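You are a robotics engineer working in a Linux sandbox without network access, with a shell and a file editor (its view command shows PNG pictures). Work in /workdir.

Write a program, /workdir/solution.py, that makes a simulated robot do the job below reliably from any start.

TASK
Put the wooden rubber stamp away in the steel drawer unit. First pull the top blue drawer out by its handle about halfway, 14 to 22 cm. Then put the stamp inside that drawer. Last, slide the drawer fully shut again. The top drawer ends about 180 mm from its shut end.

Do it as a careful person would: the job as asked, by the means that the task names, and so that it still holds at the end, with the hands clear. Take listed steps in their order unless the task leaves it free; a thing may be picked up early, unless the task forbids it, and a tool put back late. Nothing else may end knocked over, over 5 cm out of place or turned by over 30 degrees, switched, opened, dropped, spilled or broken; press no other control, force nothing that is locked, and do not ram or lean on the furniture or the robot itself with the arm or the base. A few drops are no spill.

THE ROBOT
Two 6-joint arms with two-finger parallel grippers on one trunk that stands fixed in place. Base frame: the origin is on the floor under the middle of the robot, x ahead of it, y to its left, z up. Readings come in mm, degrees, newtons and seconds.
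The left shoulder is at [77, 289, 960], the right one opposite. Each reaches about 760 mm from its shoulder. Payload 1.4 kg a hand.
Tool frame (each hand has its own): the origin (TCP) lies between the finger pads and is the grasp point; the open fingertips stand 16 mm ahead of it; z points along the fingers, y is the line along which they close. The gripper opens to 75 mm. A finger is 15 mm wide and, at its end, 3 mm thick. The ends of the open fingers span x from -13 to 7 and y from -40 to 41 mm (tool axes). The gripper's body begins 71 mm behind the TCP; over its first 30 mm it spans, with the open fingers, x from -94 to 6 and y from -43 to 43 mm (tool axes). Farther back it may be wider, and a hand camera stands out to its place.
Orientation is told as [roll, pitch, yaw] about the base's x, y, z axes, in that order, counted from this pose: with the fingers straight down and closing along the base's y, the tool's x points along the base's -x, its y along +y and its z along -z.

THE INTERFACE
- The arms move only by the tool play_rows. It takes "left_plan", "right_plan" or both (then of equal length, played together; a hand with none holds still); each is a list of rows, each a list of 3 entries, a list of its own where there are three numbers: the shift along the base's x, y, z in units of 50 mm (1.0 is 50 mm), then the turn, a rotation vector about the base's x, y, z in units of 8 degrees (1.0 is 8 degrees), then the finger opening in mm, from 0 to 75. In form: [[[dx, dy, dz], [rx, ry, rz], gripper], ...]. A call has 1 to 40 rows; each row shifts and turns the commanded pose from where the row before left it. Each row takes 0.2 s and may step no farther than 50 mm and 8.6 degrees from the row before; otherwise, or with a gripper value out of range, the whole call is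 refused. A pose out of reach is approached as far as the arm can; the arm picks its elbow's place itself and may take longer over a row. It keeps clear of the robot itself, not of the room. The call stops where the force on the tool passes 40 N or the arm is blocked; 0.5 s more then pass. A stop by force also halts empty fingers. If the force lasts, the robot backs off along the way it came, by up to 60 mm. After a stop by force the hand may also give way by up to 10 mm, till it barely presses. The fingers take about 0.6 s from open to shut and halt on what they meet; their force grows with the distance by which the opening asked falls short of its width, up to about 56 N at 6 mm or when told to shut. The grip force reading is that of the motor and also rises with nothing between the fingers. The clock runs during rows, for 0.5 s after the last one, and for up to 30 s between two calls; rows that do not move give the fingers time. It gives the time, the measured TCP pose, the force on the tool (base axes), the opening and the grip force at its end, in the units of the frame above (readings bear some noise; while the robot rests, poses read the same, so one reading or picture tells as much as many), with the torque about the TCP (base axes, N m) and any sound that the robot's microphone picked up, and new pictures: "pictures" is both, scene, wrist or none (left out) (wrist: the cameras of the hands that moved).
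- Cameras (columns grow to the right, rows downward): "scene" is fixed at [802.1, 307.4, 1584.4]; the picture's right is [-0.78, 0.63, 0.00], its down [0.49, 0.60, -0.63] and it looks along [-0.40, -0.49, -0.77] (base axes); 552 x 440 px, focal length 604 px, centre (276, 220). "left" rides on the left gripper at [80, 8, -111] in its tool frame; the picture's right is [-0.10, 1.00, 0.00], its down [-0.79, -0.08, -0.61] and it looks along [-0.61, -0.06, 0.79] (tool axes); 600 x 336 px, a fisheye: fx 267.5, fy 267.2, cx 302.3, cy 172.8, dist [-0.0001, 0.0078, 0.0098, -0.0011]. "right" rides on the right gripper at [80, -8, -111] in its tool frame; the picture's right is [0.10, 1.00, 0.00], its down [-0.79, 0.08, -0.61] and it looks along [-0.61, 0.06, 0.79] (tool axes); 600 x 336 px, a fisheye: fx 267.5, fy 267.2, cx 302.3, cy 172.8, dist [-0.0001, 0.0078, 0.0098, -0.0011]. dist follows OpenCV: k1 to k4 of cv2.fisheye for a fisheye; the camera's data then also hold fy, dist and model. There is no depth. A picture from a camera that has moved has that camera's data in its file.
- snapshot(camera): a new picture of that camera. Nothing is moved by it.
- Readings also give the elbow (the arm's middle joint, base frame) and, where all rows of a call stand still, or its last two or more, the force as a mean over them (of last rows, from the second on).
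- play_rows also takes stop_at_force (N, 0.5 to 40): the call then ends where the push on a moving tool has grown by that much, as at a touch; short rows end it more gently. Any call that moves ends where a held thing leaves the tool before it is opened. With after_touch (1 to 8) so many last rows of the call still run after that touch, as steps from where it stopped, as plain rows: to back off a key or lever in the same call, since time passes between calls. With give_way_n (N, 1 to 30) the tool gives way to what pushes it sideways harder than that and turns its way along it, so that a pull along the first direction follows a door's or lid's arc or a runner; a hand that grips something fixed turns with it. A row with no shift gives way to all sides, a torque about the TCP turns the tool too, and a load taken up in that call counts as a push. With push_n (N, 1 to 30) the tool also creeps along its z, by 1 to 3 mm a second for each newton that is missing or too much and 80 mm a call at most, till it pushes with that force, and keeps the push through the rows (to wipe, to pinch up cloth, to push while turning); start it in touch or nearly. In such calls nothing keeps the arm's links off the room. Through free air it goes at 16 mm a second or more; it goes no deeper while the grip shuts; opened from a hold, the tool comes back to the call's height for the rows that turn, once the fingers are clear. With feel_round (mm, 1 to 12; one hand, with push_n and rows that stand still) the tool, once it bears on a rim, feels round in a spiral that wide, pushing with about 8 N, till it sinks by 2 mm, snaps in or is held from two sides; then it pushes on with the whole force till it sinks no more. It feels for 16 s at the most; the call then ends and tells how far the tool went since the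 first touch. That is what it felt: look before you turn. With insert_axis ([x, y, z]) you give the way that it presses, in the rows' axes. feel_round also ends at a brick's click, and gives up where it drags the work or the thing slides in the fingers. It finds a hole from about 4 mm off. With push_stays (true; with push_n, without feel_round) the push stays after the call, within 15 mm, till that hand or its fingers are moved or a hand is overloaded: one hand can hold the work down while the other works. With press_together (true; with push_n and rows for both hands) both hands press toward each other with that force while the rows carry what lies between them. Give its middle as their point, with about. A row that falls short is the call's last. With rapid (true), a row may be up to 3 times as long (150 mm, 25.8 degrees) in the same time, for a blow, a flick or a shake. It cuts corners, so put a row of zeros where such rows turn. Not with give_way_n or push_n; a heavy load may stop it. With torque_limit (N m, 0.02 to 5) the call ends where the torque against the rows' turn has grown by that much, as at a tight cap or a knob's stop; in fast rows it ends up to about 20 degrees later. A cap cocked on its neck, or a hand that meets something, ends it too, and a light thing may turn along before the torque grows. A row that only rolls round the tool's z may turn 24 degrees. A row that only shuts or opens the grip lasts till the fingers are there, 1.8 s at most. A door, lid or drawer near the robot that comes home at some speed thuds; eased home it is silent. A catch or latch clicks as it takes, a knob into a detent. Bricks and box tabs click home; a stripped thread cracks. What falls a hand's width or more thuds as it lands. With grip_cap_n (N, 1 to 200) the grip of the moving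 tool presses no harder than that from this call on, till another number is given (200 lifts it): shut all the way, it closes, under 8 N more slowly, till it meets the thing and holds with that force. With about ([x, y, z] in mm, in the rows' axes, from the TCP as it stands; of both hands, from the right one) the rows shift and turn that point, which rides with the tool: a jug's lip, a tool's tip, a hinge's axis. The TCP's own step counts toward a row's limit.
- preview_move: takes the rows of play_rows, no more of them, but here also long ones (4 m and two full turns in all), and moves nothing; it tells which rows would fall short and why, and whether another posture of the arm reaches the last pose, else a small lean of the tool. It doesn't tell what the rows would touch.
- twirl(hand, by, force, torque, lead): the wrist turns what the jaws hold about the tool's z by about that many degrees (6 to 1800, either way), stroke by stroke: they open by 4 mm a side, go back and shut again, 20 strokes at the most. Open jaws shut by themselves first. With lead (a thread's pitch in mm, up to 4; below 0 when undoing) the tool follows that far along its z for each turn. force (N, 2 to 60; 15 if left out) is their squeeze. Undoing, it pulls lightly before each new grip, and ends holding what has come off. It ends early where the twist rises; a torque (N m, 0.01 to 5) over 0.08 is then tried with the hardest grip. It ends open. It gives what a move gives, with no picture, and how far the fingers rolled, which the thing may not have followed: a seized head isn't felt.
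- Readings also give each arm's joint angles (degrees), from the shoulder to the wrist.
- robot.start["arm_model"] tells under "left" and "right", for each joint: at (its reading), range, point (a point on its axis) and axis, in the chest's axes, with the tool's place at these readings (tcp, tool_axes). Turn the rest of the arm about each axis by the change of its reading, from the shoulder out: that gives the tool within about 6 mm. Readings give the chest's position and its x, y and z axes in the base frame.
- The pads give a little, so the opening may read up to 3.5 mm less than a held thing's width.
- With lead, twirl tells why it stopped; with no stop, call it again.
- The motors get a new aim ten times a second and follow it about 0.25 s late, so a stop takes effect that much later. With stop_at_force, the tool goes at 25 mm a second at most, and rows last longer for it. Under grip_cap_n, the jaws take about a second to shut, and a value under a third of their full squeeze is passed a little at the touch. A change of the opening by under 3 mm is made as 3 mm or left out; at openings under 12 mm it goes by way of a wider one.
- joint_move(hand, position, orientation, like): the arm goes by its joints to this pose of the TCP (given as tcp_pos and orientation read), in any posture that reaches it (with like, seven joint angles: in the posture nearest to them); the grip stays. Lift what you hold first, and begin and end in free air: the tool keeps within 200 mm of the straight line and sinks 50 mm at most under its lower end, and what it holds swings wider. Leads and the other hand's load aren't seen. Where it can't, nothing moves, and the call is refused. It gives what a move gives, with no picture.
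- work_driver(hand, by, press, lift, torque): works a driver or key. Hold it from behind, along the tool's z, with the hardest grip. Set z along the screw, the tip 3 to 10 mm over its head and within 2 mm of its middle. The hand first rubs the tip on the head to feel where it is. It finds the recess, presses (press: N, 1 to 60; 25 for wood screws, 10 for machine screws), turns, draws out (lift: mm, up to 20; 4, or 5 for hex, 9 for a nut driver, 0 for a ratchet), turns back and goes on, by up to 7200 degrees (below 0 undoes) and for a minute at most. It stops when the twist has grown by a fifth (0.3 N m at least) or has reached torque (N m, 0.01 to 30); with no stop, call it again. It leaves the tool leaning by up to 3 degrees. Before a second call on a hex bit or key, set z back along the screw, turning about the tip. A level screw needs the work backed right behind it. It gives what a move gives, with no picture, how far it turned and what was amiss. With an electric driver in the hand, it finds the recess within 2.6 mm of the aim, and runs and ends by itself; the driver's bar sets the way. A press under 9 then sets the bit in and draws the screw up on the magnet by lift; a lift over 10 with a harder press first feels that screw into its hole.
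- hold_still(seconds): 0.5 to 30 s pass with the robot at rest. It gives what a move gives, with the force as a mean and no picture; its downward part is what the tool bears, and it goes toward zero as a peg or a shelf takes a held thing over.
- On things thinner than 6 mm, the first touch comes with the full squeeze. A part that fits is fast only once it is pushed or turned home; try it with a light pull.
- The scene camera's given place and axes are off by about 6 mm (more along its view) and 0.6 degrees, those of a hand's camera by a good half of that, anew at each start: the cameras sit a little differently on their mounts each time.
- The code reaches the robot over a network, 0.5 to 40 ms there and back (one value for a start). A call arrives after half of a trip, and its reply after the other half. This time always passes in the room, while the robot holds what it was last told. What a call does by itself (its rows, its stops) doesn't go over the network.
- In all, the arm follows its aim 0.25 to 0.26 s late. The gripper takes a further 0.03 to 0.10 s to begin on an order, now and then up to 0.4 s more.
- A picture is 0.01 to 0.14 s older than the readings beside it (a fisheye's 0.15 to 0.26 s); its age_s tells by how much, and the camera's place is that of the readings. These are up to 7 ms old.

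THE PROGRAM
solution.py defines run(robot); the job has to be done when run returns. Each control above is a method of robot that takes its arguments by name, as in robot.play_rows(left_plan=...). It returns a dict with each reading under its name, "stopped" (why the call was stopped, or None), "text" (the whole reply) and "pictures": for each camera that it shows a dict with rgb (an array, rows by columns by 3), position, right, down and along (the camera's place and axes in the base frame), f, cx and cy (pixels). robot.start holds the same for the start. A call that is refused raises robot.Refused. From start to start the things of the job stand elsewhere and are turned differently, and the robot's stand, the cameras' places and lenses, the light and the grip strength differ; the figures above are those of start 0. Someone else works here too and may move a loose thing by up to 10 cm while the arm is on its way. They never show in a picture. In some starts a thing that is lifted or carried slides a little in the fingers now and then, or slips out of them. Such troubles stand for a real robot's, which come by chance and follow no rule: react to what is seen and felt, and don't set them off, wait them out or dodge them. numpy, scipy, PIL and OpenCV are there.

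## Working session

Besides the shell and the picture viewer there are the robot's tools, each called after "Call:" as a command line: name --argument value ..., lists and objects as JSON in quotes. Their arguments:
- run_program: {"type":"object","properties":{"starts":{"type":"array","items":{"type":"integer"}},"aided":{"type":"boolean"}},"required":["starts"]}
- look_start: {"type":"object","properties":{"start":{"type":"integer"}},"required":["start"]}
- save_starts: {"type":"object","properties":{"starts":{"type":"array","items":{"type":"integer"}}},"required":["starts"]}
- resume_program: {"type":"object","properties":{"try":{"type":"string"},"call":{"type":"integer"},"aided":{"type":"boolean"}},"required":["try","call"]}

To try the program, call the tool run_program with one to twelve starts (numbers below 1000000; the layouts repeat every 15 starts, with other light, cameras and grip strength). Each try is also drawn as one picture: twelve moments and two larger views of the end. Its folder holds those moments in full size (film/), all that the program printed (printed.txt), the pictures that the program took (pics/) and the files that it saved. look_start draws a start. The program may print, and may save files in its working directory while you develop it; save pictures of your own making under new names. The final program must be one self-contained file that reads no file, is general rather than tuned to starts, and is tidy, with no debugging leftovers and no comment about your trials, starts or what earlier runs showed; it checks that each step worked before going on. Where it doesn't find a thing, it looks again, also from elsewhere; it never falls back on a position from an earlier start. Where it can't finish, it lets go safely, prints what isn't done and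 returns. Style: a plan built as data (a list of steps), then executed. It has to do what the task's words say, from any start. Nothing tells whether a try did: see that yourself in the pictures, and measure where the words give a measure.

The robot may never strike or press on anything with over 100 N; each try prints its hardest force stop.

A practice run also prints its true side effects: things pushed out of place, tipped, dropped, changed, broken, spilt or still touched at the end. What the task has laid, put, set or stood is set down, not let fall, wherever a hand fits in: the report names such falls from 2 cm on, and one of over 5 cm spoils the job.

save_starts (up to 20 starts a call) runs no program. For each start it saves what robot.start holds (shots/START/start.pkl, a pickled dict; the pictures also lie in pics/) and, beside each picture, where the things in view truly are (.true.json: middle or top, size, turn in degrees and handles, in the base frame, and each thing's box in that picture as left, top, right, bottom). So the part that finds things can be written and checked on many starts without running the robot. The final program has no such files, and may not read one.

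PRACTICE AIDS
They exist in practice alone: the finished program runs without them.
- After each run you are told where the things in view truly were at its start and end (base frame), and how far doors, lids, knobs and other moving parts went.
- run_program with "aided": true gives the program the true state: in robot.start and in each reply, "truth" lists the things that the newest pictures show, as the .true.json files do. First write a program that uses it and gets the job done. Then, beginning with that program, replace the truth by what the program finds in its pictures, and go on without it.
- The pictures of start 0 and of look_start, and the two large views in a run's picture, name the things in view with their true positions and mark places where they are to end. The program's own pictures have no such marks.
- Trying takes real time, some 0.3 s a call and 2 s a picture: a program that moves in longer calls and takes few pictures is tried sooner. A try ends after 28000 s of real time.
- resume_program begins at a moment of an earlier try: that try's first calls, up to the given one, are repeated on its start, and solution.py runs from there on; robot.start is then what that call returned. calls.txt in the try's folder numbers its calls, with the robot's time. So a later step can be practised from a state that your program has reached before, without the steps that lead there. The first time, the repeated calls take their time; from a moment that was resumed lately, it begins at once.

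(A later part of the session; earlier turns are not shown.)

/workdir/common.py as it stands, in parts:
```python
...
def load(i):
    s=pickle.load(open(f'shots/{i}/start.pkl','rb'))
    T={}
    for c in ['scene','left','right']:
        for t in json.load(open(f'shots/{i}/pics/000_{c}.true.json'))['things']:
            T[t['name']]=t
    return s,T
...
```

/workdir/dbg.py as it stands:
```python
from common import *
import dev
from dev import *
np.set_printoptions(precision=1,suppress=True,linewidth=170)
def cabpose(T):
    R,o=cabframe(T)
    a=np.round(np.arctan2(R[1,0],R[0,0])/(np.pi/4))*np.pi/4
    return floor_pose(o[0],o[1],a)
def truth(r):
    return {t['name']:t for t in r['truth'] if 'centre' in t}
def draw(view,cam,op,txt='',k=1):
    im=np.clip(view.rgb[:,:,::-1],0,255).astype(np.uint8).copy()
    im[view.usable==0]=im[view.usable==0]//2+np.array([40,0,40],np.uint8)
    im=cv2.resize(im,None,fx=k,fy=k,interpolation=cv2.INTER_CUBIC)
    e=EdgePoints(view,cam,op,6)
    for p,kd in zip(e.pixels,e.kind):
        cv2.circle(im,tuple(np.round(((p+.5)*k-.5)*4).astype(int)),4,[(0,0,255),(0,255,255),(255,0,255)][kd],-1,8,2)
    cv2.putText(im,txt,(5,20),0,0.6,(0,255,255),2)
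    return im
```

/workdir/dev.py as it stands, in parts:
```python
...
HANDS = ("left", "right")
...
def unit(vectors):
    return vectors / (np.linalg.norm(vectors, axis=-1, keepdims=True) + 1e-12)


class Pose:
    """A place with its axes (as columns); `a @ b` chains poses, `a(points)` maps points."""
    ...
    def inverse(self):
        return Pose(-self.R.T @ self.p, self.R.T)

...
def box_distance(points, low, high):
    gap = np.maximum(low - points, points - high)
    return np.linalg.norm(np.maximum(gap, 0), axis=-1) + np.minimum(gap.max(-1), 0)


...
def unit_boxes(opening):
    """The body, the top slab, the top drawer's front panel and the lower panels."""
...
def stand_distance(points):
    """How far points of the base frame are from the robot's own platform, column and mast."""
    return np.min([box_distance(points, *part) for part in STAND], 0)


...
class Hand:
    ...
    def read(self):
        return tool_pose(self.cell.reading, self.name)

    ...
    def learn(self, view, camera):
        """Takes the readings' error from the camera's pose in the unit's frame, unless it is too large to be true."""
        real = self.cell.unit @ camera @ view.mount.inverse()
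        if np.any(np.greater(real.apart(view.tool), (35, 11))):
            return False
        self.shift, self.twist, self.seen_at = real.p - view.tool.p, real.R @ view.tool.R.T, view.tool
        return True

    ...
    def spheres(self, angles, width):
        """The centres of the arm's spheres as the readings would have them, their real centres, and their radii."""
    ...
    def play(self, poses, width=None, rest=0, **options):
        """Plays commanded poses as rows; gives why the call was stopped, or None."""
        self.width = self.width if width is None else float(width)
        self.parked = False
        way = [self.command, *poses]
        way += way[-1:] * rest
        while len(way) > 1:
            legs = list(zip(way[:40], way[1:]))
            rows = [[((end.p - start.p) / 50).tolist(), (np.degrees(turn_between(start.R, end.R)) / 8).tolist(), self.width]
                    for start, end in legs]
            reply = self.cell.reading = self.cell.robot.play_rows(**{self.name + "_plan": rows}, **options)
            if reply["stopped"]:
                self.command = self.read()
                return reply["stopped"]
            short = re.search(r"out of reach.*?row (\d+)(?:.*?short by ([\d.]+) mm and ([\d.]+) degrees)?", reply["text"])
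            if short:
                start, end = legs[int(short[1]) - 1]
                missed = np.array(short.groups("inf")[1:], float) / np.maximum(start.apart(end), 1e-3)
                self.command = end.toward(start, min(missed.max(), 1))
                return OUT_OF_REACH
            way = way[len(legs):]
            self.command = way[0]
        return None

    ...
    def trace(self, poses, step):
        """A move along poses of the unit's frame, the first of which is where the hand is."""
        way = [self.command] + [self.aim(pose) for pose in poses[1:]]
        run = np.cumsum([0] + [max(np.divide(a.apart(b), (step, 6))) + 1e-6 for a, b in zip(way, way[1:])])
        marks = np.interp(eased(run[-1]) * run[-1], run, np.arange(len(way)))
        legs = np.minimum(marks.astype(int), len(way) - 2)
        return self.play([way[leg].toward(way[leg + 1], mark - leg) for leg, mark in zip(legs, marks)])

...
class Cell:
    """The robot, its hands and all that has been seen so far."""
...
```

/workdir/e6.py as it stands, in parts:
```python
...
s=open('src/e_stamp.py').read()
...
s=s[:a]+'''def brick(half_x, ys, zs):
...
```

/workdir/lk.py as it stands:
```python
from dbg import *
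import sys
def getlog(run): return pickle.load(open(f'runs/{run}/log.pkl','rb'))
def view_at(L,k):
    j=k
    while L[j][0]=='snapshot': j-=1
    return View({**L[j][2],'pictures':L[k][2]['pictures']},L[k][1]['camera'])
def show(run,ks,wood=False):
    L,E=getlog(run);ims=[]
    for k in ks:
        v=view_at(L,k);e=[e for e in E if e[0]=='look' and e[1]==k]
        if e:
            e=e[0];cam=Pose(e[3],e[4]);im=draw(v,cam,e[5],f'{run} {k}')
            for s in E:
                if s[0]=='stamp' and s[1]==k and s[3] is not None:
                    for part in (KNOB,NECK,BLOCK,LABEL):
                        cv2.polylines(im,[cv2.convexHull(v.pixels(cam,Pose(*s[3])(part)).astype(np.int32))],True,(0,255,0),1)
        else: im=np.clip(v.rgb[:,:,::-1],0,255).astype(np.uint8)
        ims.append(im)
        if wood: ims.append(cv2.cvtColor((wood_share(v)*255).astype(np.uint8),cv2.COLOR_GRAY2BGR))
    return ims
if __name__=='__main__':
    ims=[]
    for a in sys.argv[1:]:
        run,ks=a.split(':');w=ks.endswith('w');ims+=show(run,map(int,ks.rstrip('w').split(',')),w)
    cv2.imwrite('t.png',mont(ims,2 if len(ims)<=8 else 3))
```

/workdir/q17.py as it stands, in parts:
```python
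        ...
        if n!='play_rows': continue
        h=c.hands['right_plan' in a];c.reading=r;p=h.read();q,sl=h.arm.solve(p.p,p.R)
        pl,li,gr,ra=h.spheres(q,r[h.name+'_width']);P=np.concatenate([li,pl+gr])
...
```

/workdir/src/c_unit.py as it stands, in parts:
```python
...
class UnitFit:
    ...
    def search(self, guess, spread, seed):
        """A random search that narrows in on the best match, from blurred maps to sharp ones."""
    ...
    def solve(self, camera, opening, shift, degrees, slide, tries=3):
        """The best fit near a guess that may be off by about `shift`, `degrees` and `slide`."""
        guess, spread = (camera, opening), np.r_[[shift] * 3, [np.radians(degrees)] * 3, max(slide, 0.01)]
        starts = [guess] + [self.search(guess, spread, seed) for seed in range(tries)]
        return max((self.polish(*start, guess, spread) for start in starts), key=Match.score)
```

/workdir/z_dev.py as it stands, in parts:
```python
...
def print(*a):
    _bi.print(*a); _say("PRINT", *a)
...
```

View /workdir/t.png

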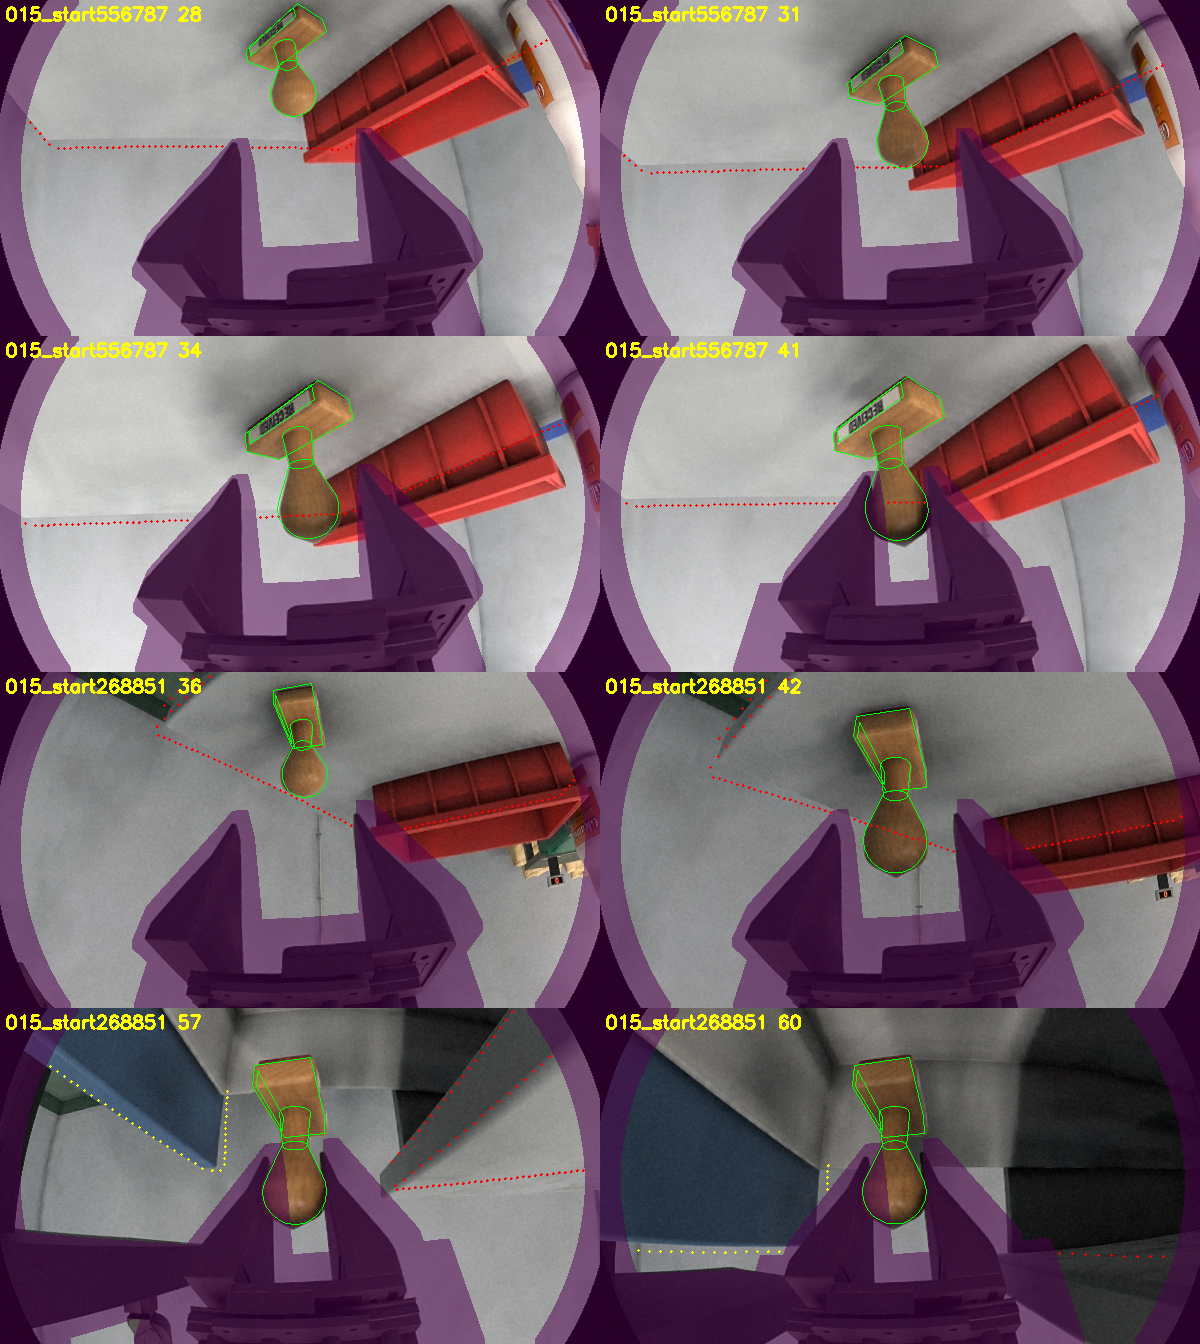

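```bash
cd /workdir && export OMP_NUM_THREADS=1; cat > q25.py <<'E'
import glob,re,sys,numpy as np
num=r'\[\s*(-?[\d.]+)\s*,?\s+(-?[\d.]+)\s*,?\s+(-?[\d.]+)\s*\]'
for f in sorted(glob.glob(f'runs/{sys.argv[1]}*/trace.txt')):
    S=[];H=[];after=False;T=[]
    for l in open(f):
        if 'plan_set_down' in l: after=True
        m=re.search(r'STAMP \w+ \(array\('+num,l)
        if m and not after: S.append(list(map(float,m.groups())))
        m=re.search(r'in tool '+num+r' tilt ([\d.]+)',l)
        if m: H.append(list(map(float,m.groups())))
    S=np.array(S);H=np.array(H)
    print(f.split('/')[1],'stamp spread',np.ptp(S,axis=0).round() if len(S) else None,'n',len(S),'held spread',np.ptp(H[1:,:3],axis=0).round(1) if len(H)>1 else None,'tilt',H[:,3] if len(H) else None)
E
python q25.py 015; cat > q26.py <<'E'
from lk import *
import sys,glob,os
class FR:
    def __init__(s,st): s.start=st
for d in sorted(glob.glob(f'runs/{sys.argv[1]}*')):
    run=os.path.basename(d);L,E=getlog(run)
    c=Cell(FR(L[0][2]));c.unit=cabpose(load(int(run.split('start')[1])%15)[1])
    looks={e[1]:e for e in E if e[0]=='look' and e[6]};W={}
    def note(n,v,i):
        if n not in W or v<W[n][0]: W[n]=(round(float(v),1),*i)
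    for k,(n,a,r) in enumerate(L):
        if k in looks:
            e=looks[k];c.hands[HANDS.index(e[2])].learn(view_at(L,k),Pose(e[3],e[4]))
        if n!='play_rows': continue
        h=c.hands['right_plan' in a];c.reading=r;p=h.read();q,sl=h.arm.solve(p.p,p.R)
        P,Q,ra=h.spheres(q,r[h.name+'_width'])
        for nm,X in(('read',P),('real',Q)):
            D=stand_distance(X)-ra;note(nm,D.min(),(k,int(D.argmin())))
        D=box_distance(c.unit.inverse()(Q),*unit_boxes(0)[1])-ra;note('slab links',D[:24].min(),(k,int(D[:24].argmin())));note('slab hand',D[24:].min(),(k,24+int(D[24:].argmin())))
    print(run,W)
E
python q26.py 015
```

```text
015_start268851 stamp spread [ 7. 13.  3.] n 4 held spread [0.2 0.4 0.8] tilt [4.1 3.5 0.7 3.5 2.9]
015_start376963 stamp spread [2. 2. 2.] n 4 held spread [0.6 0.4 0.6] tilt [0.7 1.2 3.7 0.3 0.9]
015_start556787 stamp spread [14. 12.  4.] n 4 held spread [0.8 0.1 1.7] tilt [2.2 1.5 0.4 1.4 0.7]
015_start654156 stamp spread [1. 3. 4.] n 4 held spread [1.6 0.8 2.7] tilt [0.7 0.6 3.1 2.3 1.2]
015_start684700 stamp spread [3. 7. 3.] n 4 held spread [0.8 0.7 0.8] tilt [2.1 1.6 5.3 3.3 2.8]
015_start724994 stamp spread [17.  7.  2.] n 4 held spread [0.8 0.8 0.6] tilt [3.  4.5 1.5 3.5 4.1]
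015_start776847 stamp spread [ 7. 16. 12.] n 5 held spread [1.4 0.5 2.3] tilt [3.2 3.7 0.5 1.5 3.4]
015_start778821 stamp spread [3. 3. 2.] n 4 held spread [0.9 0.4 1.7] tilt [1.6 1.5 3.1 4.1 2.1]
015_start834811 stamp spread [3. 1. 4.] n 4 held spread [0.9 0.5 1.2] tilt [0.  1.7 1.9 1.1 1.7]
015_start883388 stamp spread [1. 1. 2.] n 4 held spread [1.  0.4 3. ] tilt [0.7 2.1 1.7 0.8 1.4]
015_start968126 stamp spread [6. 8. 5.] n 4 held spread [0.7 0.4 1.3] tilt [5.7 5.7 6.9 5.8 6.3]
015_start989220 stamp spread [2. 6. 4.] n 4 held spread [0.5 0.8 1.3] tilt [0.7 1.6 0.8 2.7 2.5]
015_start268851 {'read': (10.0, 25, 9), 'real': (8.1, 25, 9), 'slab links': (14.7, 68, 13), 'slab hand': (14.6, 16, 37)}
015_start376963 {'read': (18.4, 17, 9), 'real': (17.5, 24, 9), 'slab links': (30.0, 88, 16), 'slab hand': (20.3, 68, 42)}
015_start556787 {'read': (7.5, 69, 24), 'real': (9.2, 69, 24), 'slab links': (53.1, 58, 21), 'slab hand': (33.6, 48, 33)}
015_start654156 {'read': (11.5, 24, 9), 'real': (6.4, 78, 11), 'slab links': (27.8, 67, 16), 'slab hand': (16.2, 15, 37)}
015_start684700 {'read': (14.2, 21, 8), 'real': (18.0, 66, 24), 'slab links': (41.4, 81, 23), 'slab hand': (24.2, 81, 46)}
015_start724994 {'read': (21.4, 21, 9), 'real': (10.5, 21, 9), 'slab links': (51.6, 60, 21), 'slab hand': (39.0, 60, 50)}
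015_start776847 {'read': (22.1, 73, 49), 'real': (22.7, 73, 49), 'slab links': (27.0, 83, 16), 'slab hand': (29.4, 83, 35)}
015_start778821 {'read': (9.6, 72, 38), 'real': (7.1, 25, 9), 'slab links': (27.7, 67, 16), 'slab hand': (14.1, 12, 27)}
015_start834811 {'read': (21.7, 83, 33), 'real': (12.3, 24, 11), 'slab links': (26.0, 98, 16), 'slab hand': (30.6, 66, 42)}
015_start883388 {'read': (14.3, 17, 6), 'real': (16.2, 20, 19), 'slab links': (42.8, 77, 23), 'slab hand': (29.0, 77, 45)}
015_start968126 {'read': (24.1, 6, 24), 'real': (24.1, 6, 24), 'slab links': (49.0, 51, 22), 'slab hand': (35.0, 34, 44)}
015_start989220 {'read': (4.2, 20, 19), 'real': (10.3, 20, 19), 'slab links': (38.4, 61, 20), 'slab hand': (25.7, 51, 45)}
```

```bash
cd /workdir && sed -n 1,28p runs/015_start989220/trace.txt | cut -c1-200; sed -n 1,26p runs/015_start883388/trace.txt | cut -c1-330;  sed -n '/plan_push/,$p' runs/015_start556787/trace.txt | cut -c1-175 | head -16
```

```text
  UNIT (array([400.9, -80.3,   0. ]), [('scene', np.float64(0.68)), ('left', 1.0), ('right', np.float64(0.59))]) err None 9.7s
  STAMP scene (array([-150.6, -107.6,  783.7]), 'standing', False, 0.93, 1.0) true None 0.2s
  plan_pull ['right', 1.0, 33.0, -10.0, -35.0, 0.0, 180.0] 0.9s
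  route 0.0s
4 l t15.2 at [ 431.9 -309.9 1014.8] lag [-4.2 -2.1 -2.7] 0.5d F [-2.1 -4.1  1.3] w 75.0 op None  
  route 0.0s
5 r t19.0 at [ 64.1 -11.3 734.3] lag [-1.3  2.5  1.5] 0.6d F [-1.3  2.5  1.4] w 33.8 op None  
6 r t19.7 at [ 64.4 -11.4 734.4] lag [-1.1  2.4  1.6] 0.6d F [-1.1  3.7  1.5] w 33.8 op None  
  LOOK 7 True n167 s0.76 m0.91 op 0.0 true None shift [-16.8  11.    0.9] twist [4.8 1.1 1.3] 1.7s
8 r t23.2 at [ 36.5 -25.6 690.3] lag [-0.5  0.2  4.6] 0.5d F [-0.6 -0.1  0.2] w 33.8 op None  
9 r t23.9 at [ 36.7 -26.5 690.1] lag [-0.3 -0.7  4.4] 0.6d F [-0.2  1.8  2.5] w 33.8 op None  
  LOOK 10 True n131 s0.65 m0.76 op 0.0 true None shift [-14.7  11.6  -0.5] twist [4.9 1.2 1.6] 1.1s
11 r t26.6 at [ 18.1 -28.3 658.4] lag [0.6 0.4 4.4] 0.5d F [-0.6  3.8  3. ] w 33.8 op None  
12 r t27.3 at [ 18.  -28.4 658.5] lag [0.5 0.3 4.5] 0.5d F [0.4 3.5 2.7] w 33.8 op None  
  LOOK 13 True n139 s0.70 m0.71 op 0.0 true None shift [-15.5  11.5  -1.7] twist [4.4 1.  1.8] 1.1s
14 r t30.0 at [ -1.  -37.5 630.3] lag [ 1.2 -1.6  5.3] 0.6d F [0.8 3.8 2.3] w 33.8 op None  
15 r t31.1 at [ -1.2 -37.3 629.8] lag [ 1.  -1.4  4.8] 0.6d F [0.2 2.2 2.6] w 11.7 op None  
16 r t34.7 at [161.9 -35.2 630.8] lag [-15.9   0.7   5.8] 2.3d F [-7.5  6.   3.2] w 11.7 op None  
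17 r t35.8 at [183.  -34.7 631.1] lag [-16.7   1.2   6.1] 2.4d F [-5.2  0.6  0.8] w 11.7 op None  
18 r t37.1 at [180.8 -34.2 631.6] lag [-2.2  0.5  0.5] 0.3d F [ 0.2 -1.5 -1.3] w 11.7 op None  
19 r t38.2 at [180.4 -32.8 630.6] lag [-2.6  1.9 -0.5] 0.5d F [-0.9  2.5  1.1] w 33.8 op None  
20 r t39.8 at [206.3 -22.1 667.6] lag [-2.9  3.3 -3.7] 0.9d F [-1.6  2.7  0.2] w 33.8 op None  
  plan_view ['right', (array([ 96.8,  86.6, 840. ]), 'z', [0.0, 0.0, -1.0], 'x', [0.5, 0.87, 0.0])] 0.1s
  route 7.4s
21 r t52.0 at [ 97.5  87.9 838. ] lag [ 0.7  1.3 -2. ] 0.8d F [ 0.4 -6.9 -1.1] w 33.8 op None  
22 r t52.7 at [ 97.4  88.7 837.5] lag [ 0.5  2.1 -2.5] 0.8d F [-0.3 -4.   0.1] w 33.8 op None  
  LOOK 23 True n88 s0.72 m0.49 op 176.7 true None shift [-2.  11.9 -1.6] twist [2.8 2.5 2.4] 1.2s
  STAMP scene (array([-150.7, -107.5,  783.7]), 'standing', False, 0.92, 1.0) true None 0.7s
  UNIT (array([406. , -76.8,   0. ]), [('scene', np.float64(0.68)), ('left', 1.0), ('right', np.float64(0.72))]) err None 11.6s
  STAMP scene (array([-227.2,  -81.6,  784. ]), 'standing', False, 0.87, 1.0) true None 0.4s
  plan_pull ['right', 1.0, 36.0, 0.0, 0.0, 0.0, 180.0] 1.2s
  route 0.0s
4 l t17.5 at [ 433.  -308.9 1016.4] lag [-0.5 -2.6 -1.7] 0.2d F [-2.7 -5.3  2.4] w 75.1 op None  
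  route 0.0s
5 r t20.8 at [ 71.4   0.6 734.2] lag [-0.3  0.6  3.5] 0.8d F [-2.6  6.5  2.8] w 33.9 op None  
6 r t21.6 at [ 71.6   0.5 734.3] lag [-0.2  0.5  3.6] 0.8d F [-0.8  2.9  2.3] w 33.9 op None  
  LOOK 7 True n166 s0.73 m0.92 op 0.0 true None shift [-8.2  3.8  5.1] twist [-0.1  1.8 -0.4] 1.4s
8 r t24.7 at [ 41.8  -0.2 686.6] lag [2.3 0.3 4. ] 0.4d F [-0.3  4.2  3. ] w 33.9 op None  
9 r t25.4 at [ 41.8  -0.2 686.6] lag [2.3 0.3 4. ] 0.4d F [-0.4  3.8  3.2] w 33.9 op None  
  LOOK 10 True n148 s0.65 m0.79 op 0.0 true None shift [-6.9  4.8  5.3] twist [0.1 1.8 0. ] 1.0s
11 r t27.9 at [ 18.   -1.3 658.7] lag [ 1.5 -1.   4.7] 0.3d F [-0.7  4.7  2.8] w 33.9 op None  
12 r t28.7 at [ 18.   -1.3 658.8] lag [ 1.5 -1.   4.8] 0.3d F [-0.4  3.5  3.3] w 33.9 op None  
  LOOK 13 True n171 s0.72 m0.70 op 0.0 true None shift [-7.5  5.   4.9] twist [-0.3  1.8  0. ] 0.9s
14 r t31.1 at [ -1.4  -1.1 629.4] lag [ 1.8 -2.   4.7] 0.5d F [0.7 2.6 1.7] w 33.9 op None  
15 r t32.2 at [ -3.4  -1.6 629.8] lag [-0.2 -2.6  5.1] 0.6d F [0.5 2.8 2.8] w 11.0 op None  
16 r t35.7 at [160.6  -0.3 633.4] lag [-16.1  -1.3   8.7] 2.8d F [-7.1  7.3  4.5] w 11.0 op None  
17 r t37.0 at [179.   -0.2 634. ] lag [-18.6  -1.1   9.3] 3.1d F [-7.1  7.7  6.2] w 11.0 op None  
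18 r t38.4 at [177.1  -1.  635.1] lag [-1.9 -0.8  1.1] 0.3d F [ 3.9 -9.1 -4.2] w 11.0 op None  
19 r t39.5 at [177.   -0.5 634.7] lag [-2.1 -0.3  0.7] 0.3d F [ 2.6 -4.7 -1.6] w 33.9 op None  
20 r t40.8 at [198.3  -3.1 667.7] lag [-2.3 -2.3  4.7] 0.6d F [-0.1  2.1  3.7] w 33.9 op None out of reach ["right hand out of reach, approached as far as the arm can: row 4 (row 4: the arm can't take that pose from this posture; short by 6.0 mm and 0.0 degrees)"]
  plan_view ['right', (array([ 46.,   0., 840.]), 'z', [0.0, 0.0, -1.0], 'x', [1.0, -0.0, 0.0])] 0.1s
  route 6.9s
21 r t54.0 at [ 45.4   0.3 836.1] lag [-0.6  0.3 -3.9] 0.8d F [-0.6 -3.8 -0.6] w 33.9 op None  
22 r t54.7 at [ 45.4   0.3 836. ] lag [-0.6  0.3 -4. ] 0.8d F [-1.  -4.7 -0.5] w 33.9 op None  
  plan_push ['left', -1.0, 14.0, -20.0, 0.0, 19.0, 0.0] 1.7s
  route 6.7s
69 l t128.5 at [221.8 -20.  694.5] lag [2.  2.9 6. ] 1.0d F [-0.3  2.3  0.2] w 0.0 op None  
70 l t129.2 at [221.7 -20.  694.3] lag [2.  2.9 5.8] 1.0d F [-0.5  1.5  0.5] w 0.0 op None  
  LOOK 71 True n79 s0.67 m0.68 op 186.4 true None shift [-1.8  9.8 -6. ] twist [0.7 0.3 0.4] 1.7s
  plan_push ['left', -1.0, 14.0, -20.0, 0.0, 19.0, 0.0] 0.0s
72 l t132.5 at [214.6 -16.2 655.6] lag [ 4.5 -2.4  4.9] 0.4d F [-2.8 -6.4  3.1] w 0.0 op None  
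73 l t133.2 at [213.6  -9.8 656.9] lag [ 5.5 -0.2  5.4] 0.7d F [-2.3 -5.4  1.9] w 0.0 op None  
74 l t133.9 at [213.6  -9.8 656.9] lag [ 5.5 -0.2  5.4] 0.7d F [-2.1 -5.5  2.1] w 0.0 op None  
  LOOK 75 True n61 s0.66 m0.64 op 185.5 true None shift [-0.5  8.4 -6.4] twist [ 1.   0.7 -0.1] 1.0s
  plan_push ['left', -1.0, 16.0, -20.0, 0.0, 19.0, 0.0] 0.0s
76 l t136.5 at [202.8   1.  622.6] lag [ 5.2 -0.3  4. ] 0.7d F [-3.5 -7.5  3.8] w 0.0 op None  
77 l t140.2 at [ 42.4   2.6 620.6] lag [20.1  1.6 -2.3] 2.5d F [5.7 1.4 0.9] w 0.0 op None  
78 l t142.0 at [ 23.9   2.7 620.2] lag [21.   1.6 -2.7] 2.7d F [ 6.7  5.  -2. ] w 0.0 op None  
79 l t145.3 at [ 15.8   2.4 619.8] lag [20.9  1.4 -3.1] 2.6d F [ 5.6  2.9 -1.1] w 0.0 op None  
80 l t148.6 at [  8.7   2.6 619.7] lag [21.8  1.5 -3.2] 2.7d F [ 4.9  3.7 -1.3] w 0.0 op None  
```

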